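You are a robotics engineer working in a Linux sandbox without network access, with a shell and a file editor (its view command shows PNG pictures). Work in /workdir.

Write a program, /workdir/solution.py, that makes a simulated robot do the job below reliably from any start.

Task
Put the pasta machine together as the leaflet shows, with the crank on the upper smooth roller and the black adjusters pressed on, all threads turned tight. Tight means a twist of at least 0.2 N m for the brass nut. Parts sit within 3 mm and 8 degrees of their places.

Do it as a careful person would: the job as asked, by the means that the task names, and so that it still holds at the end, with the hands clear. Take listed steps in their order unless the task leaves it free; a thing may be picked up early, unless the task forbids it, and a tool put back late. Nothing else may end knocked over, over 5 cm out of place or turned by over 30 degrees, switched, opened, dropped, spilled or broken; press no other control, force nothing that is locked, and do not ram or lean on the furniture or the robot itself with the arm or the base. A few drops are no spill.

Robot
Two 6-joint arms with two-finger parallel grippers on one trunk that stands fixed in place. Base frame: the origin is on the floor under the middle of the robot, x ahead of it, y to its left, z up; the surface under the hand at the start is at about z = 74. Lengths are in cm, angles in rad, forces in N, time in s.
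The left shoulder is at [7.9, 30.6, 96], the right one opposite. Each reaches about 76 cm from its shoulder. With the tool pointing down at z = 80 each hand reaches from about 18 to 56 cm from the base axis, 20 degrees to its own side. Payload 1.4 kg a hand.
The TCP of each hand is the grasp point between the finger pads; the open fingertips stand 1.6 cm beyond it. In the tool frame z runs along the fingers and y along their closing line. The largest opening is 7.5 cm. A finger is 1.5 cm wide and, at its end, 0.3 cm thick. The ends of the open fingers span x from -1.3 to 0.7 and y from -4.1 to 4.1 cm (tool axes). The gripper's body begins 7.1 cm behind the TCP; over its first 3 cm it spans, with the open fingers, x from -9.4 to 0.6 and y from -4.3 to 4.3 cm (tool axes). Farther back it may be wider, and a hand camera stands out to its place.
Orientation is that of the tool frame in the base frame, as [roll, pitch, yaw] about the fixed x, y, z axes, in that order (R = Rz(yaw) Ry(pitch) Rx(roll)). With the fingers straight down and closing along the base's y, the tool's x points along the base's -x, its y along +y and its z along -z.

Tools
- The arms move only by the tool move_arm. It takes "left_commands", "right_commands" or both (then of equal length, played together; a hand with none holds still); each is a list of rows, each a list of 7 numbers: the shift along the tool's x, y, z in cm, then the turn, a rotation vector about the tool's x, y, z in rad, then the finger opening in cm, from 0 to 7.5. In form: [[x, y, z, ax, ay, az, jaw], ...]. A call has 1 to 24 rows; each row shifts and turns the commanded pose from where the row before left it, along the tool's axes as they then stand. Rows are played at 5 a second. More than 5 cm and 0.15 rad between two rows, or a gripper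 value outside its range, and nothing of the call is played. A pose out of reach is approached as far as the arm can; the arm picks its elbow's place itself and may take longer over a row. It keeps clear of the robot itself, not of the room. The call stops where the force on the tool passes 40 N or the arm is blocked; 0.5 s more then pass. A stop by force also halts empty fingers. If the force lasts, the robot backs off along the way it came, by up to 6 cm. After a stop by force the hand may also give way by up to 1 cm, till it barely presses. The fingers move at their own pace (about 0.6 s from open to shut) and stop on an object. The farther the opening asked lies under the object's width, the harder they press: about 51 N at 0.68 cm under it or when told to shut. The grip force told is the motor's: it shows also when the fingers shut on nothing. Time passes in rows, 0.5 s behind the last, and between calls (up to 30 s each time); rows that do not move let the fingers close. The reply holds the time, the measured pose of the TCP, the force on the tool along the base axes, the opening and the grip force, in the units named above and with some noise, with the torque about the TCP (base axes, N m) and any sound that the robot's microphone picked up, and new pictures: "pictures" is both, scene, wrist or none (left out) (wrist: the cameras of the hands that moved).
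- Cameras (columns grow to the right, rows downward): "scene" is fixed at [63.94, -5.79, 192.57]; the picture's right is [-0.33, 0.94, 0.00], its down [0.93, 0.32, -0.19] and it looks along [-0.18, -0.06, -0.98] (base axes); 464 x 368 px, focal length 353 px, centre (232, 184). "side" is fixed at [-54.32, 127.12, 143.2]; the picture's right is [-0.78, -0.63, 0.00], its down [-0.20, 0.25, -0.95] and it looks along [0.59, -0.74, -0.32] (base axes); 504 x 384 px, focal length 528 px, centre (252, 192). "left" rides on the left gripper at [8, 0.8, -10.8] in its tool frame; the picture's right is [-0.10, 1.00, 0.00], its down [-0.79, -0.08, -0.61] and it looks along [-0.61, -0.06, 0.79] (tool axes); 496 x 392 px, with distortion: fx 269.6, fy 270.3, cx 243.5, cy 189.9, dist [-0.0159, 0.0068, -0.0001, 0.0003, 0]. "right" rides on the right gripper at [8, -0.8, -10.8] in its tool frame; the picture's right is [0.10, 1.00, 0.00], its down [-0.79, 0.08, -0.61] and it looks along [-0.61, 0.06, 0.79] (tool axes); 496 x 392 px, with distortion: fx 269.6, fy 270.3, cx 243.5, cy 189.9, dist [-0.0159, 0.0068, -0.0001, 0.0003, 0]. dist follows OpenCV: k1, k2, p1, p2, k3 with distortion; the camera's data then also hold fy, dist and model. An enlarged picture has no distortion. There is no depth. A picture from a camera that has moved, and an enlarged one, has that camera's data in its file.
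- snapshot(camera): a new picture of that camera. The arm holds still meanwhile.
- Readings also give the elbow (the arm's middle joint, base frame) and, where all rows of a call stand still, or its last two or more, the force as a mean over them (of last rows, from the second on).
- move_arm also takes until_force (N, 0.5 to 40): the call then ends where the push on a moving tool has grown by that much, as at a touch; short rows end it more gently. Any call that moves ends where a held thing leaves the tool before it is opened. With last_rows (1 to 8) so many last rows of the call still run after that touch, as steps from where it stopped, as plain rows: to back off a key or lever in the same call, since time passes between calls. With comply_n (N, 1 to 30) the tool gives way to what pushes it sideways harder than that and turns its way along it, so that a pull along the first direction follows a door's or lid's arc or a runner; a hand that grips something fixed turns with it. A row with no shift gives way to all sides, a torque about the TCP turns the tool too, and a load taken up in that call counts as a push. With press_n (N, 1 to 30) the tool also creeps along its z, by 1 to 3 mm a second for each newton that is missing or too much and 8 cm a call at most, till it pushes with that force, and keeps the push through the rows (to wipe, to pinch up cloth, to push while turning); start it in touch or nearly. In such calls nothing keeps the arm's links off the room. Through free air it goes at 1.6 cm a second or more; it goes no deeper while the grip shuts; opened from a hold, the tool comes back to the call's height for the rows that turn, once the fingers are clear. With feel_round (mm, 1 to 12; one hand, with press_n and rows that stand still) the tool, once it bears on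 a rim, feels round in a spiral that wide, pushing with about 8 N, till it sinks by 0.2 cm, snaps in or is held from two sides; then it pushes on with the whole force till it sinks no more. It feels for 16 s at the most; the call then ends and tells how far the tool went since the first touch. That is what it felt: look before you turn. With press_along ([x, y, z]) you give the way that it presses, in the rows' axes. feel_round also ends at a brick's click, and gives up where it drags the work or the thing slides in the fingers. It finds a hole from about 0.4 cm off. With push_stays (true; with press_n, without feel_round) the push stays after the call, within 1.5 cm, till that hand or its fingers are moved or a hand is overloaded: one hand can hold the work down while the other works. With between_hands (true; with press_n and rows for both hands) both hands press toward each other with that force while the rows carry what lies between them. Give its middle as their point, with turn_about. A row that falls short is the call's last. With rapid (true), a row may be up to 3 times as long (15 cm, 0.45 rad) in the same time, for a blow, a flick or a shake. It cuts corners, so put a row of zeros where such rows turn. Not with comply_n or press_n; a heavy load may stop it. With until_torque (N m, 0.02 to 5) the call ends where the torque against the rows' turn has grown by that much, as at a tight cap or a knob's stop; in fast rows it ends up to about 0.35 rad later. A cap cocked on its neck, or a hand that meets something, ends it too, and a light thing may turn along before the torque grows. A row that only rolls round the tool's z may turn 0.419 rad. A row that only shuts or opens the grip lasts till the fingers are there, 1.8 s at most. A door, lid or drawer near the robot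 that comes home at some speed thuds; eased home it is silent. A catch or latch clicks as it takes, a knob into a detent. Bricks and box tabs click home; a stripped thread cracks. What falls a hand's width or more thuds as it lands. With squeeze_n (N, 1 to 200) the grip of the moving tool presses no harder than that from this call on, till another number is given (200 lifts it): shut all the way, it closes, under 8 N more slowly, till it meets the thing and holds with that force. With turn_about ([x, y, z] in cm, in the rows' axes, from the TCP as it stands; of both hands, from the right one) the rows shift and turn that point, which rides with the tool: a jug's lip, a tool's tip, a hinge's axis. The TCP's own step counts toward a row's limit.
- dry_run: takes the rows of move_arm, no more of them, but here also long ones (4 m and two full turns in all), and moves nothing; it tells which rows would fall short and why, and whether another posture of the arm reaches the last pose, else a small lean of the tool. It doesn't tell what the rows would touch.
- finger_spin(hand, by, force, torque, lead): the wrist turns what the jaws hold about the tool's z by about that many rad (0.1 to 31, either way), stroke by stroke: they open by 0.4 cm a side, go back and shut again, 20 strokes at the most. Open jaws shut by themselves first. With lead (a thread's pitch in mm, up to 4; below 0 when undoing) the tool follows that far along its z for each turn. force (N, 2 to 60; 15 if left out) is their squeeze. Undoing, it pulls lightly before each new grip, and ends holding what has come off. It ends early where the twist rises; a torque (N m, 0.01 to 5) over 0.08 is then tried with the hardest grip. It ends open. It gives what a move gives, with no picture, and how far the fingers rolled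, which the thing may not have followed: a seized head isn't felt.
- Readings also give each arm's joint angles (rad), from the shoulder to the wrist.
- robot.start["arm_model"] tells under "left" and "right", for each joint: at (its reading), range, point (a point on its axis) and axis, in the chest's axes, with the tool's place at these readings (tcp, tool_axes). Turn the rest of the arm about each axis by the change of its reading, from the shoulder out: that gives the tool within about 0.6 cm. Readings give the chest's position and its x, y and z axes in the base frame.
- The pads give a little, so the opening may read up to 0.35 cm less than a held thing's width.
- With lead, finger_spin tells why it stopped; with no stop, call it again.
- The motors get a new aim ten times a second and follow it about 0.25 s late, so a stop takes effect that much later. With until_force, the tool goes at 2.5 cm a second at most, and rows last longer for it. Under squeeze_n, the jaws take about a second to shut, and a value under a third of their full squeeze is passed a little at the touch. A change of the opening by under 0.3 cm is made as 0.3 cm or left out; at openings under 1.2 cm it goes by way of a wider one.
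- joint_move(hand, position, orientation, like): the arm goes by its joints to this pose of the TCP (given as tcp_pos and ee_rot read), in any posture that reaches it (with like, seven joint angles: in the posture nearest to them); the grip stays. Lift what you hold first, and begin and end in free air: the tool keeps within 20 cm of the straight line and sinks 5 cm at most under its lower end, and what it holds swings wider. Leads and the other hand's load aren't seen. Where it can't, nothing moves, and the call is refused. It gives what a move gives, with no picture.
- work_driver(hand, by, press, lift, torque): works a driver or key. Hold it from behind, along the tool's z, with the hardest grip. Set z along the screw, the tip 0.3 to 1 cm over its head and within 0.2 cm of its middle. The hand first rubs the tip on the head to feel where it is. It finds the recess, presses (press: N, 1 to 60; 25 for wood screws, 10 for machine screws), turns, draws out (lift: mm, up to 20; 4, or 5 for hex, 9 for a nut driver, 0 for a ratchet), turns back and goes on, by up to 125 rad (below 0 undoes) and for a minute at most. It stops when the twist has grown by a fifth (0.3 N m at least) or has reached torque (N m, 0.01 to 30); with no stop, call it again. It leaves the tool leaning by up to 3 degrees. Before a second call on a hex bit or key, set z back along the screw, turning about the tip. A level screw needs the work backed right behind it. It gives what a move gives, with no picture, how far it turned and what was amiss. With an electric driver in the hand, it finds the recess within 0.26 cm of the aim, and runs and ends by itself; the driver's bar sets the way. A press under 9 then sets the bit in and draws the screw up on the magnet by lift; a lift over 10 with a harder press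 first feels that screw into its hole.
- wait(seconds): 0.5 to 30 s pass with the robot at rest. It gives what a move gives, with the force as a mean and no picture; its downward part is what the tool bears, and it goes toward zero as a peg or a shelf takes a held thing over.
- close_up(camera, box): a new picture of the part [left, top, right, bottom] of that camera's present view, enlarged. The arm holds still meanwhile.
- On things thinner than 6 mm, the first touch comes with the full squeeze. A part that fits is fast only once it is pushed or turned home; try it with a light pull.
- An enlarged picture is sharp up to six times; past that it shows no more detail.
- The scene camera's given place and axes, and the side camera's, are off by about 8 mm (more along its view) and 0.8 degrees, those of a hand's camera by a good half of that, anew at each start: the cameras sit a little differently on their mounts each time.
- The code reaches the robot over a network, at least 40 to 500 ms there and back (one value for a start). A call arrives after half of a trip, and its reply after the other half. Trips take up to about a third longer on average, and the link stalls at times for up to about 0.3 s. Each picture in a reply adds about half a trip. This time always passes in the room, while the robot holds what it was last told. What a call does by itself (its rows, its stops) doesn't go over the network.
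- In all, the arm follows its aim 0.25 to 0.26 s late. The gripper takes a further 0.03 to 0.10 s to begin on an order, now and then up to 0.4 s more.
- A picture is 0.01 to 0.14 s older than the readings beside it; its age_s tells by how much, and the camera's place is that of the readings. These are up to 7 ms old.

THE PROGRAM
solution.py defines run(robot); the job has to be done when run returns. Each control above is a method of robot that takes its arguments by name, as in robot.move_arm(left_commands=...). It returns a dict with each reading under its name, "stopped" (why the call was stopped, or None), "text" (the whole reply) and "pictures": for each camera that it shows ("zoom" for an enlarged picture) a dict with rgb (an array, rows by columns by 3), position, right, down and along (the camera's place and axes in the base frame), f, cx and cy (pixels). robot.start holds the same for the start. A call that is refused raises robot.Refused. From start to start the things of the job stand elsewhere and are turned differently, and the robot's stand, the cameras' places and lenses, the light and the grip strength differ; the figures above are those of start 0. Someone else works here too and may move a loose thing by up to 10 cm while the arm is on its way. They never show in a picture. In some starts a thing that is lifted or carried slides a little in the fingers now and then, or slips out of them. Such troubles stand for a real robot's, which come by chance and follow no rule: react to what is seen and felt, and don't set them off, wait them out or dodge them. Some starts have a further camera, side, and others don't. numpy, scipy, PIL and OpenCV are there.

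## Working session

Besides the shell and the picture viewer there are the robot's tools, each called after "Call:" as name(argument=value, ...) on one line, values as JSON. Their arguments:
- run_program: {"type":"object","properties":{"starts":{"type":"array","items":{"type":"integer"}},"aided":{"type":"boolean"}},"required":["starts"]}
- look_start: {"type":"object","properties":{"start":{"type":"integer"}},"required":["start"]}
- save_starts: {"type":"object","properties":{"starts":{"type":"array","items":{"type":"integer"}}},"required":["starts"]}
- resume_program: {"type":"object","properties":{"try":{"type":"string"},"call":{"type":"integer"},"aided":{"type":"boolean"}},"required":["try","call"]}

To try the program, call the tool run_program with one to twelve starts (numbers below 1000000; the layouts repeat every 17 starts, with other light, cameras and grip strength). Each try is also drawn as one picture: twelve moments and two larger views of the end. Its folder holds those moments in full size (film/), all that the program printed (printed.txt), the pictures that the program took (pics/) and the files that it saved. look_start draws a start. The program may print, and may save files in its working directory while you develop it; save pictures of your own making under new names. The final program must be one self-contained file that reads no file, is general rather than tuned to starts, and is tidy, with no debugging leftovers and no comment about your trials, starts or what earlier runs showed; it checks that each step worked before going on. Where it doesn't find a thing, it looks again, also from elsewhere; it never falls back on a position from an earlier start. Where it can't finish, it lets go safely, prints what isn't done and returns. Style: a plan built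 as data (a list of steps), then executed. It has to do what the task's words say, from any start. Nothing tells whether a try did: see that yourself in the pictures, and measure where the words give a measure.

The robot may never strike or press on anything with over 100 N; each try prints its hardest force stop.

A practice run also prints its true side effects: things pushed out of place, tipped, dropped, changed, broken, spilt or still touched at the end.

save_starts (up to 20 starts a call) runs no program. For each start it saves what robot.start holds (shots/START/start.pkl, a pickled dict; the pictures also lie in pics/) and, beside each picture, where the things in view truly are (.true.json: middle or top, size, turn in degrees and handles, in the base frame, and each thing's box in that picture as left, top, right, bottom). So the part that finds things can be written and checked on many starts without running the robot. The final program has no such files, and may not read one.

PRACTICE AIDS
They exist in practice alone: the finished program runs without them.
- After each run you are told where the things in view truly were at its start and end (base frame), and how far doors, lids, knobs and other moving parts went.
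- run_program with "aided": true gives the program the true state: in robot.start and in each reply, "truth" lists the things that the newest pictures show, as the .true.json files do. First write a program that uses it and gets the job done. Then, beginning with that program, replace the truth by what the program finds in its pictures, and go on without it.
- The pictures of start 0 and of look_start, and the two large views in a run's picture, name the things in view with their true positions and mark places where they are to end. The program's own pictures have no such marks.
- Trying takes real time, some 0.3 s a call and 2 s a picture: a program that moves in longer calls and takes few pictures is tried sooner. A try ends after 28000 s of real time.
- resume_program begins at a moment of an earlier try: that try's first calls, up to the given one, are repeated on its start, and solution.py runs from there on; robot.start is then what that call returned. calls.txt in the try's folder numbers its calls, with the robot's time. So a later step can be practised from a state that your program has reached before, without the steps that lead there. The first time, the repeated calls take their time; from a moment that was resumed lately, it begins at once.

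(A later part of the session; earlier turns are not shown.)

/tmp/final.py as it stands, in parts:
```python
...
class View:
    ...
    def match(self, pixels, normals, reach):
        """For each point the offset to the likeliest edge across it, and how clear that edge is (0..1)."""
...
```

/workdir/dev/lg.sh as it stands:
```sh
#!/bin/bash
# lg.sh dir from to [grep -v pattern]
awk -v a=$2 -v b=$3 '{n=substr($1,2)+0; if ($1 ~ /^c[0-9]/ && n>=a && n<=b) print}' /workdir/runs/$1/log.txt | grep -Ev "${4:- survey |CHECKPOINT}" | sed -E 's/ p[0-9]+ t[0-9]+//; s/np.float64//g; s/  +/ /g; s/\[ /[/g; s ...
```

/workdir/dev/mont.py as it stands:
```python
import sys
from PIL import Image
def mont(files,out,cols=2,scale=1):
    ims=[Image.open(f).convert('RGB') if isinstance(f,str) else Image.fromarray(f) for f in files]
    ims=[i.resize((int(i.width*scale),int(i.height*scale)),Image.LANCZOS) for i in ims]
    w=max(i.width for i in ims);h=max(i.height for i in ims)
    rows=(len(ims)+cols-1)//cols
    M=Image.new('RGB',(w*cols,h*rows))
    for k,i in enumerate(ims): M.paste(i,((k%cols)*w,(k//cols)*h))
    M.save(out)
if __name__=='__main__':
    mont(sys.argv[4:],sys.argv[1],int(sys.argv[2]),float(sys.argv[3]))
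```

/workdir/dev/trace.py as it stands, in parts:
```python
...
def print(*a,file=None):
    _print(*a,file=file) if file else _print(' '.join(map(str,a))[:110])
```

```bash
cd /workdir/runs/070_start151; python3 ../../dev/mont.py /tmp/m.png 3 1.0 pics/172_zoom.png pics/188_zoom.png pics/201_zoom.png pics/226_zoom.png pics/257_zoom.png pics/279_zoom.png pics/286_zoom.png pics/407_zoom.png pics/474_zoom.png; cd ../..; bash dev/lg.sh 067_start137 230 385 | cut -c1-170 | head -120
```

```text
c232 sight None support .87 seen 1029 strain .8 [.03 -.15 -.06] [.06 .02 .03]
c232 STEP fit the side frame at the guard end
c235 rivals [((.93), 1.0, .0, 0)]
c235 thing side frame score .93 [.26 .24 -.28] turn 3.3 [55.06 -13.29 79.59]
c235 pick right side frame off .49 3.3 room 2.95 margin 1.07
c239 closing [.08 -.02 -.07]
c243 held side frame support .95 seen 142 [.23 .12 -.25] [-1.66 .81 -1.72] width 1.38
c245 sight right support .00 seen 0 strain .0 [-0. -0. -0.] [0. 0. 0.]
c245 sight right support .00 seen 0 strain .0 [-0. -0. -0.] [0. 0. 0.]
c246 sight None support .89 seen 522 strain .2 [.03 -.08 -.02] [.03 .02 .01]
c246 held side frame support .81 seen 148 [.01 .02 .01] [-.02 -1.02 -.21] width 1.38
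c246 approach room [.12 2.95] [.64 .47] [-.48 -.36 13.72] [2.02 .11 .65]
c247 move 12.7 [0. 0. 0.] .0 -> [.04 -.11 12.73] [.43 -.15 -.26] [-1.5, -3.0, -2.0]
c248 move [12.3 10.6] [0. 0. 0.] .0 -> [-.01 .1 11.24] [.52 .17 -.13] [.9, 5.3, -.7]
c249 move 7.737020363464911 [0. 0. 0.] .0 -> [-.16 .41 8.94] [1.45 .5 -.17] [.2, -.3, -2.0]
c250 move 5.4438367523751054 [0. 0. 0.] .0 -> [-.2 .45 6.16] [1.21 .67 -.23] [-.7, .4, -.3]
c251 move 2.6616139550807674 [0. 0. 0.] .0 -> [-.24 .42 3.31] [1.03 .38 -.36] [.9, .4, -2.8]
c252 move 1.3199999999999998 [0. 0. 0.] .0 -> [-.26 .41 2.15] [1.06 .42 -.27] [.7, .6, -1.9]
c253 move 1.3199999999999998 [0. 0. 0.] .0 -> [-.31 .37 2.11] [1.07 .47 -.17] [.3, -.1, -1.1]
c254 move [-.39] [-.15 .18 0.] .0 -> [-.25 .44 1.62] [1.07 .33 -.22] [-2.2, -1.1, 4.4]
c255 move [.92 -.78] [0. 0. 0.] .0 -> [-.29 .51 1.62] [1.19 .42 -.23] [-2.8, .6, 6.4]
c256 sight right support .79 seen 186 strain 2.1 [-.05 .09 -.04] [.1 .03 .03]
c256 held side frame support .93 seen 146 [.13 -.02 .13] [.03 -1.15 .03] width 1.38
c256 held side frame support .90 seen 146 [.11 -.02 .15] [.04 -1.55 .03] width 1.38
c256 in touch [-.36 .4 1.45] [2.69 .44 -.29]
c257 move 1.9455732154408694 [0. 0. 0.] -.0 -> [-.28 .34 2.24] [1.51 .24 -.33] [-.8, -.2, -5.5]
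c258 move 1.3199999999999998 [0. 0. 0.] .0 -> [-.3 .24 1.82] [1.36 .3 -.16] [-.9, 1.0, -1.2]
c259 move [.92 -.9] [0. 0. 0.] -.0 -> [-.35 .23 1.36] [1.43 .13 .61] [-4.0, -1.0, 4.8]
c260 sight right support .74 seen 191 strain .5 [0. -.03 -.01] [-.03 .02 -.01]
c260 sight right support .82 seen 189 strain .4 [-.18 -.15 .04] [.18 -.04 .58]
c260 held side frame support .95 seen 145 [.08 .03 .11] [-.11 -.5 .02] width 1.38
c260 held side frame support .95 seen 145 [.04 .03 .14] [-.12 -.69 .03] width 1.38
c260 in touch [-.35 .31 1.25] [2.12 .18 .68]
c261 move 1.7465269776997847 [0. 0. 0.] .0 -> [-.31 .21 2.09] [.98 .49 -.24] [-.1, -1.8, -5.2]
c262 move 1.3199999999999998 [0. 0. 0.] .0 -> [-.31 .16 2.01] [.95 .42 -.17] [-1.0, -.3, .0]
c263 move [-.49] [-.15 .08 0.] .0 -> [-.3 .14 1.28] [1.01 -.22 .68] [-3.6, -1.5, 5.4]
c264 move [.92 -1.02] [0. 0. 0.] .0 -> [-.31 .13 1.26] [1.02 -.13 .6] [-3.0, -.1, 6.2]
c265 sight right support .69 seen 192 strain .0 [0. 0. -0.] [0. 0. -.01]
c265 sight right support .81 seen 192 strain .7 [-.23 -.12 .07] [.25 -.07 .67]
c265 held side frame support .96 seen 143 [.06 -.01 .12] [.02 -.28 .1] width 1.38
c265 held side frame support .96 seen 144 [.04 -.02 -.02] [.03 -.32 .11] width 1.38
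c265 in touch [-.33 .03 1.23] [1.37 .19 1.18]
c266 move 1.734700468913924 [.04 .08 0.] .4 -> [-.26 0. 2.] [.7 .1 .52] [-2.4, -2.8, -4.4]
c267 move 1.3199999999999998 [0. 0. 0.] .0 -> [-.28 -.05 1.99] [.63 .2 .39] [-.4, 1.3, -.5]
c268 move [-.51] [-.14 -.03 0.] .0 -> [-.34 -.07 1.37] [.67 .18 .29] [-4.0, -1.0, 3.5]
c269 move [.92 -1.14] [.04 .08 0.] .4 -> [-.24 .07 1.19] [1.47 -.6 1.17] [-5.7, -1.9, 11.0]
c270 sight right support .78 seen 178 strain .1 [.01 .02 -0.] [.02 -.01 -.05]
c270 held side frame support .96 seen 133 [.02 -.01 .01] [-.01 .07 .55] width 1.38
c270 held side frame support .96 seen 133 [.02 -.01 .01] [-.01 .02 .55] width 1.38
c270 in touch [-.23 .08 1.17] [1.47 -.14 .81]
c271 move 1.6730583237758403 [-.1 -.02 0.] -.9 -> [-.23 0. 1.92] [.59 .01 -.77] [-2.8, -5.1, -3.6]
c272 move [.92 -1.26] [-.1 -.02 0.] -.9 -> [-.27 -0. 1.31] [.91 .15 -1.04] [-5.5, -2.6, 7.5]
c273 move 1.8096364521605157 [.11 -.1 0.] .9 -> [-.25 .1 1.87] [.97 .59 .13] [-.1, 4.0, -3.9]
c274 move [.92 -1.38] [.11 -.1 0.] .9 -> [-.31 .02 1.15] [1.14 .25 1.15] [-6.2, -1.7, 6.3]
c275 move 1.6522375726655156 [-.04 .21 0.] -.3 -> [-.19 -.03 1.75] [.41 -.13 -.12] [-2.7, -4.9, -3.7]
c276 move [.92 -1.5] [-.04 .21 0.] -.3 -> [-.2 -0. 1.3] [.83 -.23 .07] [-6.5, -2.1, 8.7]
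c277 sight right support .79 seen 160 strain .6 [-.02 .03 0.] [.07 -.03 -.01]
c277 held side frame support .97 seen 130 [.04 .04 .07] [-.12 .02 -.24] width 1.38
c277 held side frame support .97 seen 140 [.02 .04 .07] [-.12 -.13 -.27] width 1.38
c277 in touch [-.25 .03 1.24] [.97 -.34 .31]
c278 move 1.7447298300150227 [-.07 -.21 0.] -.7 -> [-.25 .05 2.1] [.72 .3 -.96] [.7, -.8, -5.1]
c279 move 1.3199999999999998 [0. 0. 0.] .0 -> [-.31 .03 1.68] [.84 .6 -.28] [2.1, 4.3, -3.4]
c280 move [.92 -1.62] [-.07 -.21 0.] -.7 -> [-.39 .07 1.24] [1.43 .45 -.6] [-5.3, -.6, 8.5]
c281 move 1.735376307216517 [.17 .09 0.] 1.5 -> [-.3 .1 1.59] [.94 .62 .98] [.9, 4.0, -4.1]
c282 move [.92 -1.74] [.17 .09 0.] 1.5 -> [-.37 .01 .38] [.88 .46 2.01] [-4.7, -.3, 4.1]
c283 move 1.37 [-.19 .12 0.] -1.6 -> [-.17 -.13 .98] [-.51 -.97 -.18] [-2.3, -5.2, -5.9]
c284 move [.92 -1.86] [-.19 .12 0.] -1.6 -> [-.26 -.09 .36] [.21 -.67 -.07] [-3.1, -2.2, 5.7]
c285 sight right support .65 seen 208 strain .1 [.01 .01 -.01] [.02 0. 0.]
c285 sight right support .73 seen 212 strain 1.6 [-.38 .01 .14] [.33 -.11 .51]
c285 held side frame support .93 seen 126 [.03 -.32 .04] [.87 -.63 2.02] width 1.4
c285 held side frame support .84 seen 130 [-.11 -.3 .16] [.95 1.1 1.87] width 1.4
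c285 in touch [.06 -.08 .31] [.89 .4 -1.98]
c286 move 1.37 [.09 -.28 0.] .8 -> [.06 -.05 .67] [.27 .63 -.32] [1.3, 4.3, -5.7]
c287 move [-1.98] [.09 -.28 0.] .8 -> [.07 .03 .31] [1.74 .12 .01] [-5.2, -4.0, 9.4]
c288 move 1.37 [.06 .31 0.] .6 -> [.12 -.18 .92] [-.94 .5 -.07] [-1.6, -1.9, -8.1]
c289 move [.92 -2.1] [.06 .31 0.] .6 -> [.15 -.06 .29] [.65 .15 .11] [-8.8, -3.7, 8.4]
c290 move 1.37 [-.2 -.17 0.] -1.7 -> [.15 -.2 .49] [-.41 -.44 -1.97] [-1.4, -8.0, -5.8]
c291 move [-2.22] [-.2 -.17 0.] -1.7 -> [.18 .08 .29] [1.82 -.9 -2.04] [-5.9, -4.9, 9.4]
c292 sight right support .62 seen 163 strain .1 [0. .01 0.] [.03 -.01 -.03]
c292 sight right support .75 seen 162 strain .3 [-.08 .1 .03] [.19 -.06 .17]
c292 held side frame support .95 seen 128 [-.03 .09 -.12] [-.32 .44 1.15] width 1.43
c292 held side frame support .87 seen 126 [-.04 .11 .32] [-.29 -.4 .92] width 1.43
c292 in touch [-.06 -.08 .42] [1.43 .41 -2.3]
c293 move 1.37 [.24 -.08 0.] 2.1 -> [-.17 -.05 .67] [.48 1.94 -.04] [-.1, 3.3, -4.8]
c294 move [-2.22] [.24 -.08 0.] 2.1 -> [-.15 -0. .39] [1.54 1.59 .33] [-9.4, -5.1, 10.0]
c295 move 1.37 [-.16 .31 0.] -1.3 -> [-.02 -.32 .6] [-1.09 .39 -2.12] [-4.7, -8.5, -5.4]
c296 move [-2.22] [-.16 .31 0.] -1.3 -> [.11 -.03 .43] [1.12 -.44 -1.79] [-9.9, -4.8, 10.4]
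c297 move 1.37 [-.03 -.39 0.] -.3 -> [-.15 -.1 .7] [.34 1.2 -1.43] [2.6, 2.1, -4.6]
c298 move [-2.22] [-.03 -.39 0.] -.3 -> [-.05 .12 .4] [2.17 .48 -1.19] [-5.9, -3.5, 8.7]
c299 sight right support .84 seen 169 strain 1.2 [-.31 -.08 .1] [.09 -.05 .07]
c299 held side frame support .88 seen 128 [-.03 .2 -.1] [-.57 .47 -1.03] width 1.4
c299 held side frame support .89 seen 128 [-0. .25 .08] [-.83 .27 -.73] width 1.4
c299 in touch [-.16 -.3 .57] [1.89 .42 -.01]
c300 move 1.37 [.21 .26 0.] 1.8 -> [-.22 -.34 .82] [.47 1.48 .58] [-2.8, .3, -4.2]
c301 move [-2.22] [.21 .26 0.] 1.8 -> [-.18 -.37 .57] [.98 1.07 1.04] [-11.7, -4.1, 12.7]
c302 move 1.37 [-.29 .03 0.] -2.5 -> [-.23 -.64 .76] [-.91 .42 -2.45] [-5.0, -9.0, -4.9]
c303 move [-2.22] [-.29 .03 0.] -2.5 -> [-.17 -.55 .6] [.03 -.02 -2.21] [-9.6, -5.2, 9.2]
c304 move 1.37 [.21 -.3 0.] 1.8 -> [-.42 -.45 .89] [.12 1.96 .08] [-.6, 4.1, -4.5]
c305 move [-2.22] [.21 -.3 0.] 1.8 -> [-.41 -.34 .57] [1.42 1.72 .4] [-8.0, -3.3, 9.2]
c306 sight right support .71 seen 188 strain .5 [-.05 -.04 .03] [.02 -.03 .05]
c306 sight right support .87 seen 156 strain 1.3 [-.38 -.3 .14] [.14 -.12 .89]
c306 held side frame support .94 seen 112 [.04 .14 .06] [-.24 .03 -2.1] width 1.38
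c306 held side frame support .94 seen 112 [.02 .13 -.1] [-.25 .11 -1.96] width 1.38
c306 in touch [-.39 -.59 .66] [1.35 .41 2.64]
c307 move 1.37 [-.03 .45 0.] -.1 -> [-.32 -.89 .83] [-1.21 .29 .83] [-4.6, -5.7, -4.3]
c309 move 13.0 [-.32 -.89 0.] .0 -> [-.21 -.85 11.75] [-.23 .19 -1.] [3.9, 3.5, -3.2]
c310 move 13.0 [0. 0. 0.] -.0 -> [-.19 -.74 11.29] [-.48 -.5 -.12] [1.1, 4.9, -2.3]
c311 move [10.6] [0. 0. 0.] -.0 -> [-.18 -.71 10.78] [-.69 .28 .62] [1.2, 4.0, -2.9]
c312 move 11.284641778513189 [-.2 -.34 0.] -1.7 -> [-.33 -1. 9.71] [-.49 -.11 -2.04] [.4, 2.5, -1.3]
c313 move 13.0 [-.33 -1. 0.] .0 -> [-.13 -.81 10.7] [-.17 -.52 -1.33] [3.1, 1.3, -5.1]
c314 move 13.0 [0. 0. 0.] .0 -> [-.18 -.65 10.89] [-1.43 -.55 .51] [-.1, 5.1, -3.5]
c315 move [10.6] [0. 0. 0.] .0 -> [-.14 -.67 10.92] [-.92 .6 .52] [-.8, 5.5, -1.3]
c316 move 11.416490058049085 [.32 .05 0.] 2.7 -> [-.16 -.67 11.22] [-.8 1. 3.32] [.7, 6.2, -2.3]
c317 move 7.720099604313072 [0. 0. 0.] .0 -> [-.31 -.71 8.46] [-1.21 .78 1.27] [-4.2, -4.7, -1.7]
c318 move 4.963436560150564 [0. 0. 0.] .0 -> [-.28 -.76 5.48] [-1.17 .94 .58] [-3.6, 1.7, -.6]
c319 sight right support .70 seen 69 strain 1.8 [.24 -.06 .03] [.1 -.01 -.04]
c319 sight right support .79 seen 88 strain .6 [.3 .27 .05] [.09 -.09 -.36]
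c319 held side frame support .92 seen 141 [.11 -.13 .22] [.37 -.81 -.59] width 1.38
c319 held side frame support .89 seen 145 [-.05 -.13 .05] [.45 .24 -.7] width 1.38
c319 in touch [-.31 -.52 5.49] [-1.42 .01 .28]
```

View /tmp/m.png

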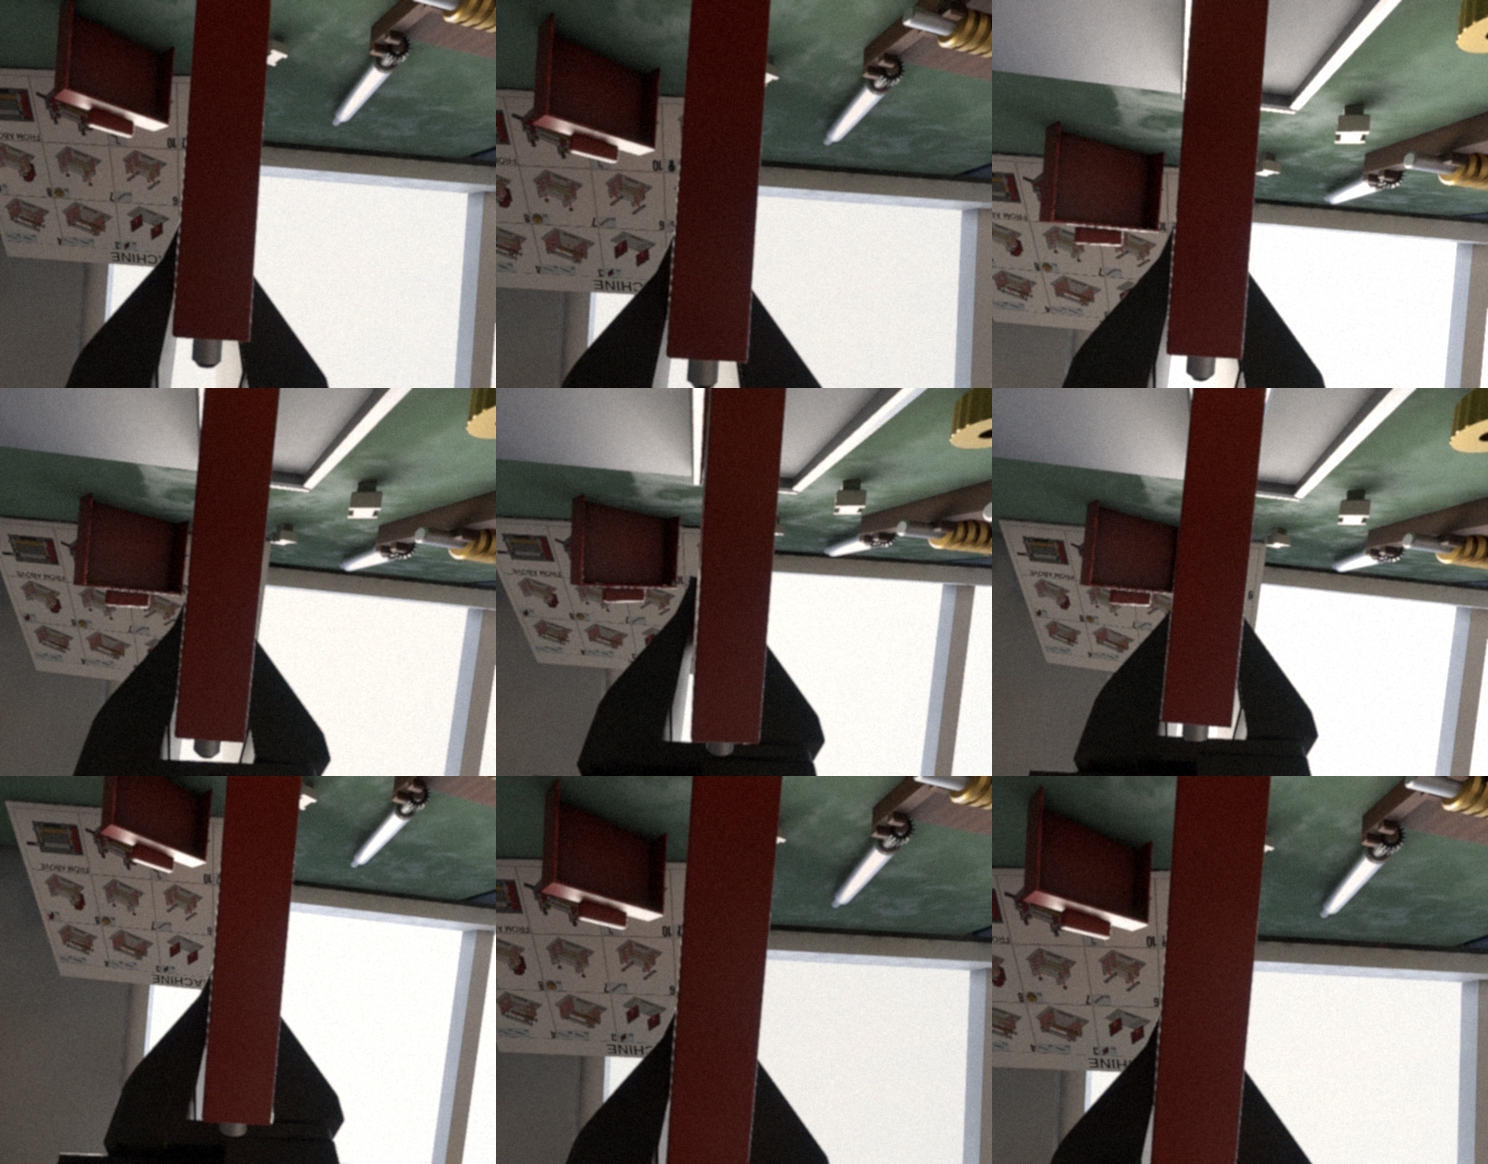

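```bash
cd /workdir; python3 - <<'E'
import glob,re,collections
stat=collections.defaultdict(list)
for f in sorted(glob.glob('runs/06[4679]_*/log.txt')):
    step=None;n=0;c0=0
    for l in open(f):
        m=re.match(r'c(\d+) p\d+ t(\d+) (.*)',l)
        if not m: continue
        t=m.group(3)
        if t.startswith(('STEP','END')):
            if step and step.startswith('fit'): stat[re.sub(r' at the.*|upper |lower |rear |front ','',step)].append((n,f[5:17],c0))
            step=t[5:];n=0;c0=int(m.group(1))
        if t.strip().startswith('move'): n+=1
for k,v in stat.items():
    ns=sorted(x[0] for x in v); print(k,len(v),'median',ns[len(ns)//2],'p80',ns[int(.8*len(ns))],[x for x in sorted(v)[-7:]])
E
```

```text
fit the side frame 55 median 9 p80 18 [(36, '066_start123', 212), (41, '064_start167', 145), (68, '064_start135', 464), (80, '066_start128', 187), (90, '064_start135', 129), (91, '064_start135', 264), (113, '067_start137', 232)]
fit the smooth roller 51 median 5 p80 6 [(7, '067_start134', 159), (7, '069_start139', 354), (8, '064_start135', 641), (8, '066_start124', 233), (8, '067_start134', 205), (18, '064_start120', 314), (52, '069_start141', 246)]
fit the ribbed roller 52 median 4 p80 5 [(5, '067_start130', 495), (5, '069_start143', 245), (6, '067_start131', 252), (6, '067_start134', 182), (8, '066_start126', 263), (11, '064_start135', 666), (19, '069_start141', 207)]
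fit the slide block 101 median 4 p80 8 [(19, '066_start126', 292), (25, '064_start135', 775), (39, '064_start120', 544), (85, '064_start120', 850), (87, '064_start120', 673), (90, '064_start120', 1210), (93, '064_start120', 1026)]
fit the top bar 49 median 4 p80 8 [(9, '069_start143', 436), (10, '066_start124', 452), (10, '066_start125', 475), (13, '067_start136', 376), (15, '066_start126', 416), (16, '064_start166', 532), (16, '069_start138', 337)]
fit the brass nut 47 median 6 p80 6 [(6, '069_start142', 629), (6, '069_start143', 493), (6, '069_start143', 671), (7, '066_start124', 519), (7, '067_start136', 441), (7, '067_start137', 727), (8, '069_start139', 683)]
fit the gear guard 24 median 7 p80 10 [(10, '064_start121', 680), (10, '064_start135', 1192), (10, '067_start137', 1048), (11, '066_start125', 855), (12, '069_start138', 718), (20, '066_start127', 776), (64, '069_start139', 840)]
fit the adjuster 51 median 2 p80 3 [(4, '066_start128', 984), (5, '064_start166', 991), (5, '066_start126', 825), (5, '069_start143', 903), (5, '069_start143', 948), (11, '066_start127', 838), (12, '066_start126', 873)]
fit the crank 24 median 4 p80 10 [(6, '069_start139', 1109), (8, '069_start142', 924), (10, '064_start135', 1389), (10, '064_start166', 1039), (10, '067_start134', 867), (11, '066_start124', 993), (12, '064_start121', 793)]
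```

```bash
cd /workdir; cat > dev/taps.py <<'E'
import sys,re
def show(run,c0):
    out=[];on=False
    for l in open(f'/workdir/runs/{run}/log.txt'):
        m=re.match(r'c(\d+) p\d+ t(\d+) (.*)',l)
        if not m: continue
        c,t=int(m.group(1)),m.group(3)
        if t.startswith('STEP'):
            if on: break
            on=c>=c0
        if not on: continue
        if t.strip().startswith('move ['):
            a,b=t.split('->'); nums=re.findall(r'-?\d+\.?\d*',b); tw=a.split()[-1]
            if len(re.findall(r'-?\d+\.?\d*',a.split(']')[0]))==2 or 1: out.append('%.2f(%s/%.1f)'%(float(nums[2]),tw,float(nums[5])))
        if 'in touch' in t: out.append('L%.2f'%float(re.findall(r'-?\d+\.?\d*',t)[2]))
        if t.startswith(('measure','TROUBLE')): out.append('<'+t[:75]+'>')
    print(run,c0,' '.join(out[:48]),'...',out[-1])
for a in sys.argv[1:]: r,c=a.split(':'); show(r,int(c))
E
python3 dev/taps.py 066_start123:212 064_start167:145 064_start135:464 066_start128:187 064_start135:129 069_start141:246 069_start139:840
```

```text
Traceback (most recent call last):
  File "/workdir/dev/taps.py", line 18, in <module>
    for a in sys.argv[1:]: r,c=a.split(':'); show(r,int(c))
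                                             ~~~~^^^^^^^^^^
  File "/workdir/dev/taps.py", line 17, in show
    print(run,c0,' '.join(out[:48]),'...',out[-1])
                                          ~~~^^^^
IndexError: list index out of range
```

```bash
cd /workdir; sed -i 's/on=c>=c0/on=c>=c0/; s/if on: break/if on and out: break/' dev/taps.py; python3 dev/taps.py 066_start123:212 064_start167:145 064_start135:464 066_start128:187 064_start135:129 069_start141:246 069_start139:840
```

```text
066_start123 212 10.69(0.0/-0.1) 0.61(0.0/-0.1) L0.58 0.60(-0.0/0.1) L0.55 0.53(0.0/0.1) L0.72 0.72(0.4/0.3) L0.63 0.62(-0.9/-0.5) 0.60(0.9/0.6) 0.60(-0.3/-0.2) L0.67 0.67(-0.7/-0.7) 1.58(1.5/1.9) 1.54(-1.6/-1.9) L1.51 0.60(0.8/-0.1) 0.47(0.6/-0.0) 1.29(-1.7/-2.3) L1.15 1.17(2.1/2.3) 0.24(-1.3/-1.0) <measure side frame support 0.79 seen 187 [-0.    0.   -0.11] [-0.48  0.14  > ... <measure side frame support 0.79 seen 187 [-0.    0.   -0.11] [-0.48  0.14  >
064_start167 145 11.10(0.0/-0.1) 1.42(0.0/-0.5) 0.99(0.0/-0.4) L0.98 0.98(-0.0/-0.3) L1.01 0.96(0.0/-0.1) L0.99 0.89(0.4/0.5) L0.89 1.04(-0.9/-1.2) 0.93(0.9/1.0) 0.94(-0.3/0.2) L0.93 1.54(-0.7/-1.1) 1.03(1.5/1.5) 1.03(-1.6/-1.8) L1.06 1.24(0.8/1.0) 1.00(0.6/0.7) 1.13(-1.7/-2.0) L1.12 1.14(2.1/2.8) 1.06(-1.3/-1.1) 1.12(-0.3/-0.1) L1.13 0.21(1.8/2.7) <measure side frame support 0.92 seen 159 [-0.02  0.    0.  ] [-0.24 -0.52  > ... <measure side frame support 0.92 seen 159 [-0.02  0.    0.  ] [-0.24 -0.52  >
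064_start135 464 11.14(0.0/-0.0) 0.40(0.0/-0.1) L0.12 12.19(-0.0/0.4) L12.23 12.20(0.0/-0.8) L12.20 12.20(0.0/-0.2) L12.21 12.21(-0.0/-0.3) 11.00(0.0/0.2) 12.24(-0.0/0.0) L12.23 12.21(-0.0/-0.7) 12.21(0.0/-0.4) 12.22(-0.0/-0.3) L12.24 10.68(0.0/0.1) 12.21(0.0/0.3) 12.21(-0.0/-0.5) L12.24 10.47(0.0/-0.1) 12.26(-0.0/-0.3) 12.28(0.0/-0.5) L12.33 12.28(0.0/0.3) 12.30(-0.0/-0.2) 10.87(0.0/-0.0) L10.88 11.28(-0.0/0.2) 0.22(-0.0/-0.0) <measure side frame support 0.74 seen 120 [ 0.    0.   -0.06] [0.07 0.34 0.3> ... <measure side frame support 0.74 seen 120 [ 0.    0.   -0.06] [0.07 0.34 0.3>
066_start128 187 11.17(0.0/0.1) L11.15 11.91(-0.0/0.0) L11.87 11.26(0.0/0.0) 0.73(0.0/0.2) L0.69 0.80(-0.0/-0.2) L0.81 0.82(0.0/-0.7) L0.98 12.14(0.0/-0.0) L12.22 12.25(-0.0/-0.5) 10.99(0.0/-0.1) 11.62(-0.0/-0.8) 1.04(0.0/-0.3) 0.98(0.4/0.8) L1.02 1.08(-0.9/-1.4) 1.07(0.9/0.7) 1.03(-0.3/-0.5) L1.03 1.07(-0.7/-1.1) 1.03(1.5/1.9) 1.04(-1.6/-1.9) L1.08 1.13(0.8/0.4) 1.08(0.6/0.2) 1.13(0.0/-0.1) 1.11(-1.7/-3.0) L1.15 12.42(-0.0/-0.1) 12.34(0.0/-0.3) 12.41(-0.0/-0.5) L12.40 10.95(0.0/0.1) 11.35(0.0/-0.4) 0.21(2.1/2.5) <measure side frame support 0.76 seen 96 [ 0.01  0.   -0.17] [0.13 0.03 0.45> ... <measure side frame support 0.76 seen 96 [ 0.01  0.   -0.17] [0.13 0.03 0.45>
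064_start135 129 11.88(0.0/0.4) L11.96 11.98(-0.0/0.1) L11.99 11.98(0.0/-0.5) L12.00 11.77(0.0/-0.0) L11.78 11.86(-0.0/0.7) 11.89(0.0/-0.3) 11.77(-0.0/-0.2) L12.01 10.87(-0.0/-0.2) L11.01 12.23(0.0/-0.3) 12.01(-0.0/-0.4) L12.02 11.17(0.0/0.1) L10.87 11.42(0.0/0.8) 11.42(-0.0/0.1) L11.42 12.60(0.0/-0.0) 11.42(-0.0/0.7) 10.97(0.0/-0.2) L11.02 11.84(0.0/0.4) 11.80(-0.0/-0.9) 11.84(0.0/-0.9) L11.93 11.80(-0.0/-0.3) 11.46(-0.0/-0.2) 11.26(0.0/-0.2) L11.19 11.80(-0.0/-0.3) 11.73(0.0/-1.0) 11.83(0.0/0.6) L11.90 11.88(-0.0/0.0) 12.80(0.0/-0.7) 12.76(-0.0/0.4) L12.69 11.87(-0.0/-0.1) 12.70(0.0/-0.3) 12.77(-0.0/-0.4) L12.65 11.96(0.0/-0.1) <TROUBLE the side frame at the crank end does not go in > ... <TROUBLE the side frame at the crank end does not go in >
069_start141 246 3.65(0.0/0.1) L3.70 3.68(-0.0/0.0) L3.69 3.70(0.0/-0.1) L3.71 3.77(0.0/0.1) L3.76 3.87(-0.0/-0.1) 3.84(0.9/0.9) 3.91(-0.4/-0.4) L3.84 3.68(-0.3/-0.1) 3.69(0.8/0.1) 3.70(-0.9/-0.8) L3.86 3.83(0.5/0.1) 3.84(0.1/0.1) 3.82(-0.6/-0.1) L3.76 3.80(0.8/0.3) 3.79(-0.5/-0.1) 3.79(0.0/0.3) L3.82 3.88(0.5/0.5) 3.85(-0.7/-0.6) 3.86(0.5/0.4) L3.91 4.08(-0.1/-0.1) 3.83(-0.3/-0.1) 3.91(0.5/0.2) L3.78 1.59(-0.5/-0.3) <measure smooth roller support 0.82 seen 147 [ 0.   -0.05 -0.03] [ 0.   -0.4> ... <measure smooth roller support 0.82 seen 147 [ 0.   -0.05 -0.03] [ 0.   -0.4>
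069_start139 840 9.84(0.0/0.0) 0.51(0.0/-0.1) L0.55 0.58(-0.0/0.0) L0.56 0.59(0.0/-0.0) 0.59(0.0/0.1) L0.59 0.56(-0.0/-0.0) 0.55(0.0/-0.1) 0.58(-0.0/-0.1) L0.58 0.57(-0.0/0.0) 0.71(0.0/-0.1) 0.58(-0.0/0.1) L0.60 0.60(0.0/0.0) 0.58(0.0/-0.2) 0.57(-0.0/-0.1) L0.60 0.75(0.0/0.0) 0.63(-0.0/-0.4) 0.68(0.0/-0.1) L0.66 0.71(0.0/-0.2) 0.64(-0.0/-0.4) 0.72(0.0/-0.1) L0.71 0.68(-0.0/-0.0) 0.63(-0.0/-0.0) 0.66(0.0/-0.1) 0.63(0.0/-0.0) L0.61 0.59(-0.0/-0.3) 0.07(0.0/-0.1) <measure gear guard support 0.78 seen 222 [ 0.01  0.01 -0.17] [-0.15  0.15 -> ... <measure gear guard support 0.78 seen 222 [ 0.01  0.01 -0.17] [-0.15  0.15 ->
```

```bash
cd /workdir; sed -n 1,19p src/j_world.py; sed -n 53,215p src/j_world.py; grep -n "def glide" -A42 src/i_arm.py; grep -n "def lowest" -A8 src/i_arm.py; cat dev/lib.py
```

```text
# ---------------------------------------------------------------- what is where

class Thing:
    """A part or rack: loose on the table, in a hand, or seated at a pose in the machine's frame (proven once seen there)."""

    def __init__(self, sighting):
        self.kind, self.shape = sighting.kind, sighting.kind.shape
        self.T, self.cov, self.score, self.lead = sighting.T, sighting.cov, sighting.score, sighting.lead
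        self.seat, self.proven, self.snapped, self.fell = None, False, False, False
        self.sighted_at, self.shifts, self.examined, self.pin = sighting.centre, 0, False, np.zeros(4)

    @property
    def centre(self):
        return apply(self.T, self.shape.centre)


STAND = Shape().block((-20, 14.5), (-42, 42), (0, 90)).block((-20, 17.6), (-42, 42), (0, 87.5)).finish()



    def obstacles(self, but=(), more=()):
        return Solids(self.placed(but) + self.fixtures + list(more))

    def inland(self, points):
        """How far points lie inside the table's outline."""
        return np.array([cv2.pointPolygonTest(self.outline, p[:2].tolist(), True) for p in np.reshape(points, (-1, 3))])

    def inward(self, point):
        """The level direction that leads from a point away from the table's edge."""
        return unit(np.array([np.subtract(*self.inland([point + 2 * d, point - 2 * d])) for d in (EX, EY)] + [0.0]) + 1e-6 * EX)

    def raised(self, shape, T):
        """The pose, lifted out of the table if a fit has sunk it in."""
        return moved(T, (0, 0, max(0.0, self.level - apply(T, shape.corners)[:, 2].min())))

    @property
    def sides(self):
        """The least and the greatest y for the arms: a wall may stand just beyond either end of the table."""
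        return (-56.0, 56.0) if self.outline is None else (self.outline[:, 1].min() - 1.5, self.outline[:, 1].max() + 1.5)

    def on_table(self, point):
        return self.inland(point)[0] > -2

    def unfound(self):
        """The kinds of parts of which too few have been seen for sure."""
        is_sure = lambda t: t.score > 0.6 or t not in self.loose()
        return [kind for kind, count in KIT.items() if kind.grips and sum(t.kind is kind and is_sure(t) for t in self.things) < count]

    def reserved(self):
        """Patches of the table that stay free for the machine and for the hands at its ends."""
        patch = np.array([(x, y, 0) for x in (-16, 21) for y in (-9, 9)])
        place = apply(self.machine if self.berth is None else self.berth, patch)
        return [np.vstack([apply(self.machine, patch), place, place + (12, 0, 0)])]

    def forget(self, thing):
        """Strikes out a thing that is not where it was believed to be."""
        self.things.remove(thing)
        self.unsought.add(thing.kind)
        if thing.seat is not None:
            self.fallen.add(thing.kind)
        self.filled = {seat: part for seat, part in self.filled.items() if part is not thing}

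    # -- pictures

    def expected_view(self, arm=None):
        """A camera's present view, without taking a picture."""
        if arm is None:
            return View(self.lens, self.calibration.scene(camera_pose(self.lens)))
        return View(dict(arm.lens, dist=0), arm.camera)

    def sees_machine(self, arm, tool, held, T, opening):
        """Whether the hand's camera would make out the machine past the fingers and a held shape at T."""
        view = self.expected_view(arm)
        view.T = tool @ arm.mount
        blockers = Solids(self.built() + [(held, T), (hand_shape(opening), tool)])
        return sum(len(view.visible(shape, P, blockers, 250)) for shape, P in self.built() if shape in LANDMARKS) > 150

    def shows_machine(self, arm, tools):
        """For each tool pose, whether the hand's camera has a good part of the base, a frame or a bar in its picture."""
        view, cameras, shares = self.expected_view(arm), tools @ arm.mount, [np.zeros(len(tools))]
        for shape, T in self.built():
            if shape in LANDMARKS:
                local = (apply(T, shape.spots) - cameras[:, None, :3, 3]) @ cameras[:, :3, :3]
                shares.append((np.abs(local[..., :2]) * view.f < local[..., 2:] * view.size / 2).all(2).mean(1))
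        return np.max(shares, 0) > 0.45

    def close_up(self, arm, points, border=0.0):
        """An enlarged picture, by a hand's camera or else the scene's, that shows these points."""
        whole = self.expected_view(arm)
        points = np.reshape(points, (-1, 3))
        pixels, pad = whole.project(points), border * whole.scale(points.mean(0))
        low, high = np.clip(pixels.min(0) - pad, 0, whole.size), np.clip(pixels.max(0) + pad, 0, whole.size)
        half = whole.size / 2 * np.clip(((high - low) / whole.size).max(), 1 / 6, 1)
        middle = np.clip((low + high) / 2, half, whole.size - half)
        box = np.round(np.concatenate([middle - half, middle + half])).astype(int).tolist()
        reply = self.robot.close_up(camera=arm.hand if arm else "scene", box=box)
        if arm and arm.hand + "_tcp_pos" in reply:
            arm.note(reply)
        return View(reply["pictures"]["zoom"], self.expected_view(arm).T)

    def arm_mask(self, view, poses):
        mask = np.zeros(view.size[::-1], np.uint8)
        for arm, T in poses:
            centres, radii = arm.balls(T, arm.width)
            for centre, radius in zip(centres[0], radii):
                if (centre - view.T[:3, 3]) @ view.T[:3, 2] > 3:
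                    cv2.circle(mask, view.project(centre).astype(int).tolist(), int((radius + 1.2) * view.scale(centre)), 1, -1)
        return mask > 0

    def work_area(self, view, far=82):
        mask = np.zeros(view.size[::-1], np.uint8)
        corners = [(x, y, self.level) for x, y in ((16, -67), (far, -67), (far, 67), (16, 67))]
        return cv2.fillConvexPoly(mask, view.project(corners).astype(np.int32), 1) > 0

    def overview(self):
        """The work area from the scene camera, put together from enlarged tiles."""
        whole = self.robot.snapshot(camera="scene")["pictures"]["scene"]
        view = self.expected_view()
        tile = (view.size * min(1.0, view.scale(np.array([50, 0, self.level])) / 11)).astype(int)
        y, x = np.nonzero(self.work_area(view))
        cover = lambda v, n, limit: np.linspace(v.min(), max(v.min(), v.max() - n), math.ceil((np.ptp(v) + 1) / (n - 2))).clip(0, limit - n).astype(int)
        tiles = [self.robot.close_up(camera="scene", box=[int(v) for v in (left, top, left + tile[0], top + tile[1])])["pictures"]["zoom"]
                 for top in cover(y, tile[1], view.size[1]) for left in cover(x[(y >= top) & (y < top + tile[1])], tile[0], view.size[0])]
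        return add_paints(View(stitch(whole, tiles), view.T), self.level)

    def table_top(self, view):
        """Marks the pixels of the table that neither the arms nor the leaflet cover; notes the table's outline and the leaflet."""
        scale = view.scale(np.array([50, 0, self.level])) / 4
        small = lambda image: cv2.resize(image.astype(np.uint8), None, fx=0.25, fy=0.25, interpolation=cv2.INTER_AREA)
        disc = lambda cm: cv2.getStructuringElement(cv2.MORPH_ELLIPSE, (2 * round(cm * scale / 2) + 1,) * 2)
        hull = lambda mask: cv2.convexHull(np.argwhere(mask)[:, ::-1] * 4 + 2)
        filled = lambda corners: cv2.fillConvexPoly(np.zeros(view.size[::-1], np.uint8), corners, 1)
        arms = self.arm_mask(view, [(arm, arm.tool) for arm in self.arms.values()])
        labels, _ = ndimage.label(cv2.erode(small(view.paints[TABLE]), disc(1)) > 200)
        sizes = np.bincount(labels.ravel())[1:]
        corners = hull(np.isin(labels, 1 + np.flatnonzero(sizes > 0.01 * sizes.max())))
        top, around = (cv2.dilate(filled(corners), np.ones((int(cm * 8 * scale),) * 2)) > 0 for cm in (0.4, 1.75))
        paper = cv2.morphologyEx(small(view.paints[STEEL] * (around & ~arms)), cv2.MORPH_OPEN, disc(0.5)) > 128
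        paper = ndimage.binary_fill_holes(cv2.morphologyEx(paper.astype(np.uint8), cv2.MORPH_CLOSE, disc(1)))
        labels, count = ndimage.label(cv2.morphologyEx(paper.astype(np.uint8), cv2.MORPH_OPEN, disc(5)))
        beyond = ~small(self.work_area(view, 78)).astype(bool) | (ndimage.binary_erosion(np.ones_like(paper), iterations=3) == 0)
        sheet = np.isin(labels, [k for k in range(1, count + 1) if beyond[labels == k].any()])
        if self.outline is None:
            self.outline = view.on_level(corners[:, 0], self.level)[:, :2].astype(np.float32)
        if sheet.any():
            top &= cv2.dilate(filled(hull(sheet)), np.ones((int(4 * scale),) * 2)) == 0
            self.fixtures[1:] = [leaflet_at(view.on_level(hull(sheet)[:, 0], self.level))]
        return top & ~arms & self.work_area(view)

    def survey(self):
        """Looks over the whole table for the machine and for all loose things."""
        view = self.overview()
        record_view(view)
        allowed = self.table_top(view)
        if not (self.has_machine and self.sight_machine(None, view)):
            self.find_machine(view, allowed)
        if self.fallen and self.orderly is not None:
            view.changed = changes(view, self.orderly)
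        known, others = self.loose(), self.built()
        self.things = [t for t in self.things if t not in known]
        others += [(arm.held.shape, arm.tool @ arm.grasp) for arm in self.arms.values() if arm.held]
        erase(view, others)
        for kind, count in KIT.items():
            count -= sum(t.kind is kind for t in self.things)
            beneath = self.built() + [(t.shape, t.T) for t in known if t.kind is not kind]
            things = self.look_for(view, kind, count, others, allowed, beneath) if count else []
            for thing in [t for t in known if t.kind is kind]:
                anew = next((t for t in things if np.linalg.norm(t.centre - thing.centre) < 2), None)
                if anew is None:
                    thing.score = min(thing.score, 0.45 if view.marks(allowed, thing.centre) else 0.61)
                    things.append(thing)
                elif thing.score > 0.6 and not thing.fell:
                    anew.fell = False
                    if kind.rest_of(anew.T) is not kind.rest_of(thing.T) and np.linalg.norm(anew.centre - thing.centre) < 0.8:
                        things[things.index(anew)] = thing
            things = sorted(things, key=lambda t: -t.score)[:count]
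            trace("survey", kind.name, [(t.centre.round(1).tolist(), round(heading(t.T) / DEG), round(t.score, 2)) for t in things])
            self.things += things
            others += [(t.shape, t.T) for t in things]
            erase(view, [(t.shape, t.T) for t in things if t.score > 0.6])
        if self.orderly is None or not (self.unfound() or any(t.fell for t in self.loose())):
            self.orderly = likeness(view)
190:    def glide(self, goal, step=1.5, **options):
191-        return self.follow(self.line(goal, step), **options)
192-
193-    def miss(self, goal, point=(0, 0, 0)):
194-        """From a point of the tool frame to where it would be at the goal."""
195-        return apply(goal, point) - apply(self.tool, point)
196-
197-    def reach(self, goal, tolerance, point=(0, 0, 0), tries=3, step=1.0):
198-        """Glides to a pose through free air, and again while a point of the tool misses its place by too much; gives the miss."""
199-        for _ in range(tries):
200-            if not self.glide(goal, step):
201-                raise Trouble(f"the {self.hand} hand met something")
202-            record("reach", self.hand, self.miss(goal, point))
203-            if np.linalg.norm(self.miss(goal, point)) < tolerance:
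204-                break
205-        return np.linalg.norm(self.miss(goal, point))
206-
207-    def relax(self):
208-        """Brings the command back to where the arm is, so that it presses on nothing."""
209-        self.play(self.rows([(self.aim + self.read) / 2, self.read]))
210-
211-    def grip(self, opening, **options):
212-        self.jaw = float(np.clip(opening, 0, WIDEST))
213-        return self.play(self.still(2), **options)
214-
215-
216-def play_together(rows):
217-    """Plays rows for both arms at once."""
218-    length = max(map(len, rows.values())) + 2
219-    rows = {arm: own + arm.still(length - len(own)) for arm, own in rows.items()}
220-    leader = next(iter(rows))
221-    for first in range(0, length, 24):
222-        reply = leader.robot.move_arm(**{arm.hand + "_commands": own[first:first + 24] for arm, own in rows.items()})
223-        if reply["stopped"]:
224-            return leader.halted(reply)
225-    for arm in rows:
226-        arm.note(reply)
86:    def lowest(self, tools, openings):
87-        """The height of the hand's lowest point at each of these tool poses."""
88-        balls = hand_balls(0, self.stated_mount[1, 3])
89-        heights = tools[:, 2, :3] @ balls[:, :3].T - balls[:, 3]
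90-        fingers = heights[:, :2 * len(FINGER)].min(1) - np.abs(tools[:, 2, 1]) * openings / 2
91-        return tools[:, 2, 3] + np.minimum(fingers, heights[:, 2 * len(FINGER):].min(1))
92-
93-    def balls(self, tools, opening):
94-        """Centres (n, balls, 3) and radii of the balls that fill hand and arm at these tool poses."""
import glob,pickle,json,sys,os
for _f in sorted(glob.glob(os.environ.get('SRC','/workdir/src')+'/*.py')):
    exec(compile(open(_f).read(),_f,'exec'),globals())
np.set_printoptions(precision=3,suppress=True,linewidth=170)
from mont import mont
from PIL import Image
def start(s): return pickle.load(open(f'/workdir/shots/{s}/start.pkl','rb'))
def truth(s):
    T={}
    for f in glob.glob(f'/workdir/shots/{s%17}/pics/*.true.json'):
        for t in json.load(open(f))['things']: T[(t['name'],tuple(t['centre']))]=t
    return [T[k] for k in sorted(T)]
def loadpic(f):
    d=json.load(open(f[:-4]+'.json')); d['rgb']=np.array(Image.open(f).convert('RGB')); return d
def overlay(v,bodies,scale=2,crop=None,gain=1.0):
    im=cv2.resize(np.clip(v.rgb*float(gain),0,255).astype(np.uint8),None,fx=scale,fy=scale,interpolation=cv2.INTER_CUBIC)
    bl=Solids((b.shape,b.T) for b in bodies)
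    for b in bodies:
        if not b.matched: continue
        e=v.visible(b.shape,b.T,bl,most=3000)
        for p in (v.project(apply(b.T,e[:,:3]))+.5)*scale-.5:
            cv2.circle(im,(int(p[0]*8),int(p[1]*8)),8,(0,255,255),-1,cv2.LINE_AA,3)
    return im
def rectify(v,T,xr,yr,ppc=40,gain=1.0,grid=1):
    """plane z=0 of T; x to the right, y up"""
    xs=np.arange(xr[0],xr[1],1/ppc); ys=np.arange(yr[1],yr[0],-1/ppc)
    P=np.stack([*np.meshgrid(xs,ys),np.zeros((len(ys),len(xs)))],-1)
    im=cv2.remap(np.clip(v.rgb*float(gain),0,255).astype(np.uint8),v.project(apply(T,P)).astype(np.float32),None,cv2.INTER_CUBIC)
    o=im.copy()
    for x in np.arange(math.ceil(xr[0]),xr[1],grid):
        u=int(round((x-xr[0])*ppc)); cv2.line(o,(u,0),(u,im.shape[0]),(0,255,255),1); cv2.putText(im,'%g'%x,(u+2,12),0,.4,(255,255,0))
    for y in np.arange(math.ceil(yr[0]),yr[1],grid):
        u=int(round((yr[1]-y)*ppc)); cv2.line(o,(0,u),(im.shape[1],u),(0,255,255),1); cv2.putText(im,'%g'%y,(2,u-2),0,.4,(255,255,0))
    return cv2.addWeighted(im,.75,o,.25,0)
def save(im,f='/tmp/a.png'): Image.fromarray(im).save(f)
import inspect
from scipy.spatial import cKDTree
pz=lambda x,y,z,a: pose((x,y,z),rot(EZ*a*DEG))
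def coarse(v,bodies,reach=130,blur=5,rolls=(-4,-2,0,2,4),depths=(-1.5,0,1.5),top=5,sd=(1,3)):
    T0=v.T; c=[]; bl=Solids((b.shape,b.T) for b in bodies)
    for ro in rolls:
        for dz in depths:
            v.T=T0@pose((0,0,dz),rot(EZ*ro*DEG)); P=[];N=[]
            for b in bodies:
                e=v.visible(b.shape,b.T,bl,150); p,n=v.normals(apply(b.T,e[:,:3]),e[:,3:]@b.T[:3,:3].T); P.append(p);N.append(n)
            sh,sc=v.slide(np.vstack(P),np.vstack(N),reach,blur); k=sc.argmax(); m=np.vstack(P).mean(0)
            a,b_=unit(v.rays(m)),unit(v.rays(m+sh[k])); c.append((sc[k],nudge(v.T,np.r_[0,0,0,np.cross(b_,a)])))
    best=None
    for s,T in sorted(c,key=lambda x:-x[0])[:top]:
        v.T=T; cam=Unknown(T0,spread(*sd)); cam.T=T; fit([(v,cam)],bodies,(12,8,6,4,3,3,2)); su=np.mean([b.support for b in bodies])
        if best is None or su>best[0]: best=(su,cam)
    v.T=best[1].T; return best
def dimfit(make,items,free=None,fixed=(),iters=8,sd=0.3,init={},**kw):
    """items: (view,cam,T)"""
    th={k:p.default for k,p in inspect.signature(make).parameters.items() if isinstance(p.default,float)}; th.update(init)
    free=[k for k in (free or th) if k not in fixed]; th0=dict(th)
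    for it in range(iters):
        S=make(**th,**kw); SS=[make(**{**th,k:th[k]+1e-4},**kw) for k in free]; n=len(free); N=n+6*len(items)
        H=np.zeros((N,N)); g=np.zeros(N); H[:n,:n]=np.eye(n)/sd**2; g[:n]=-np.array([th[k]-th0[k] for k in free])/sd**2
        reach=[10,8,8,6,5,4,3,3,3,3,3,3][it]
        for i,(v,cam,T) in enumerate(items):
            b=Body(S,T); e=v.visible(S,T,Solids([(S,T)]),2000); eye=apply(inv(T),v.T[:3,3])
            r,c,J=edge_rows(v,cam,b,e,reach,[cam]); px,nr=v.normals(apply(T,e[:,:3]),e[:,3:]@T[:3,:3].T)
            A=np.zeros((len(e),N)); A[:,n+6*i:n+6*i+6]=J
            for j,S2 in enumerate(SS):
                c2=S2.contour(eye); d,ix=cKDTree(c2).query(e); A[:,j]=((v.project(apply(T,c2[ix,:3]))-px)*nr).sum(1)/1e-4*(d<1e-3)
            w=c/(1+(r/(reach*.5))**2)**2/4; H+=A.T@(A*w[:,None]); g+=A.T@(w*r); s=slice(n+6*i,n+6*i+6); H[s,s]+=cam.info; g[s]-=cam.info@cam.offset
        st=np.linalg.solve(H,g); cov=np.linalg.inv(H)
        for j,k in enumerate(free): th[k]+=st[j]
        for i,(v,cam,T) in enumerate(items): cam.T=nudge(cam.T,st[n+6*i:n+6*i+6],cam.pivot); v.T=cam.T
    print(make.__name__,', '.join('%s=%.2f(%.0f)'%(k,th[k],100*cov[j,j]**.5) for j,k in enumerate(free)))
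    return make(**th,**kw)
def true_pose(t):
    """part origin pose from a truth entry (tilt ignored)"""
    T=pz(*t['centre'],t['yaw']); n=t['name']
    if 'base' in n: return T@shift(1.8,0,-6.6)
    if 'roller' in n: return T@shift(-.55)
    return T@shift(0,0,-t['size'][2]/2)
def trace(*a): print(*a)
def record(*a): pass
def recs(d,kind=None):
    out=[]
    with open(d+'/rec.pkl','rb') as f:
        while True:
            try: out.append(pickle.load(f))
            except Exception: break
    return [r[1:] for r in out if r[0]==kind] if kind else out
def restore(robot,f):
    class U(pickle.Unpickler):
        def persistent_load(s,n): return robot if n=='ROBOT' else eval(n)
    return U(open(f,'rb')).load()
def checkpoint(*a): pass
def sview(s,paints=True):
    pic,tl=pickle.load(open(glob.glob(f'/workdir/runs/01[12]_start{s}/tiles.pkl')[0],'rb'))
    v=View(stitch(pic,[z for _,z in tl]),pickle.load(open(f'/workdir/dev/data/cam{s}.pkl','rb')))
    return add_paints(v,74) if paints else v
def snap(*a): pass
def record_view(*a): pass
def loadsnap(f):
    d=pickle.load(open(f,'rb')); v=View.__new__(View); v.rgb=cv2.imdecode(d['rgb'],1); v.f,v.c,v.size,v.T=d['f'],d['c'],d['size'],d['T']; v.stated=v.T; v.maps={}; v.paints=None
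    def sh(n):
        if isinstance(n,str): return eval(n)
        s=Shape(); s.solid_list=n; return s.finish()
    return v,[Body(sh(n),T,matched=m) for n,T,m in d['bodies']]
def loadview(f,level=74):
    d=pickle.load(open(f,'rb')); v=View.__new__(View); v.__dict__.update(d); v.rgb=cv2.imdecode(d['rgb'],1); return add_paints(v,level)
def views(run): return sorted(glob.glob(f'/workdir/runs/{run}/view_*.pkl'),key=lambda f:int(f.split('_')[-1][:-4]))
```

Call:
save_starts(starts=[151])

```text
shots/151: start.pkl, pics/000_scene.true.json, pics/000_right.true.json, pics/000_left.true.json, pics/000_side.true.json
```

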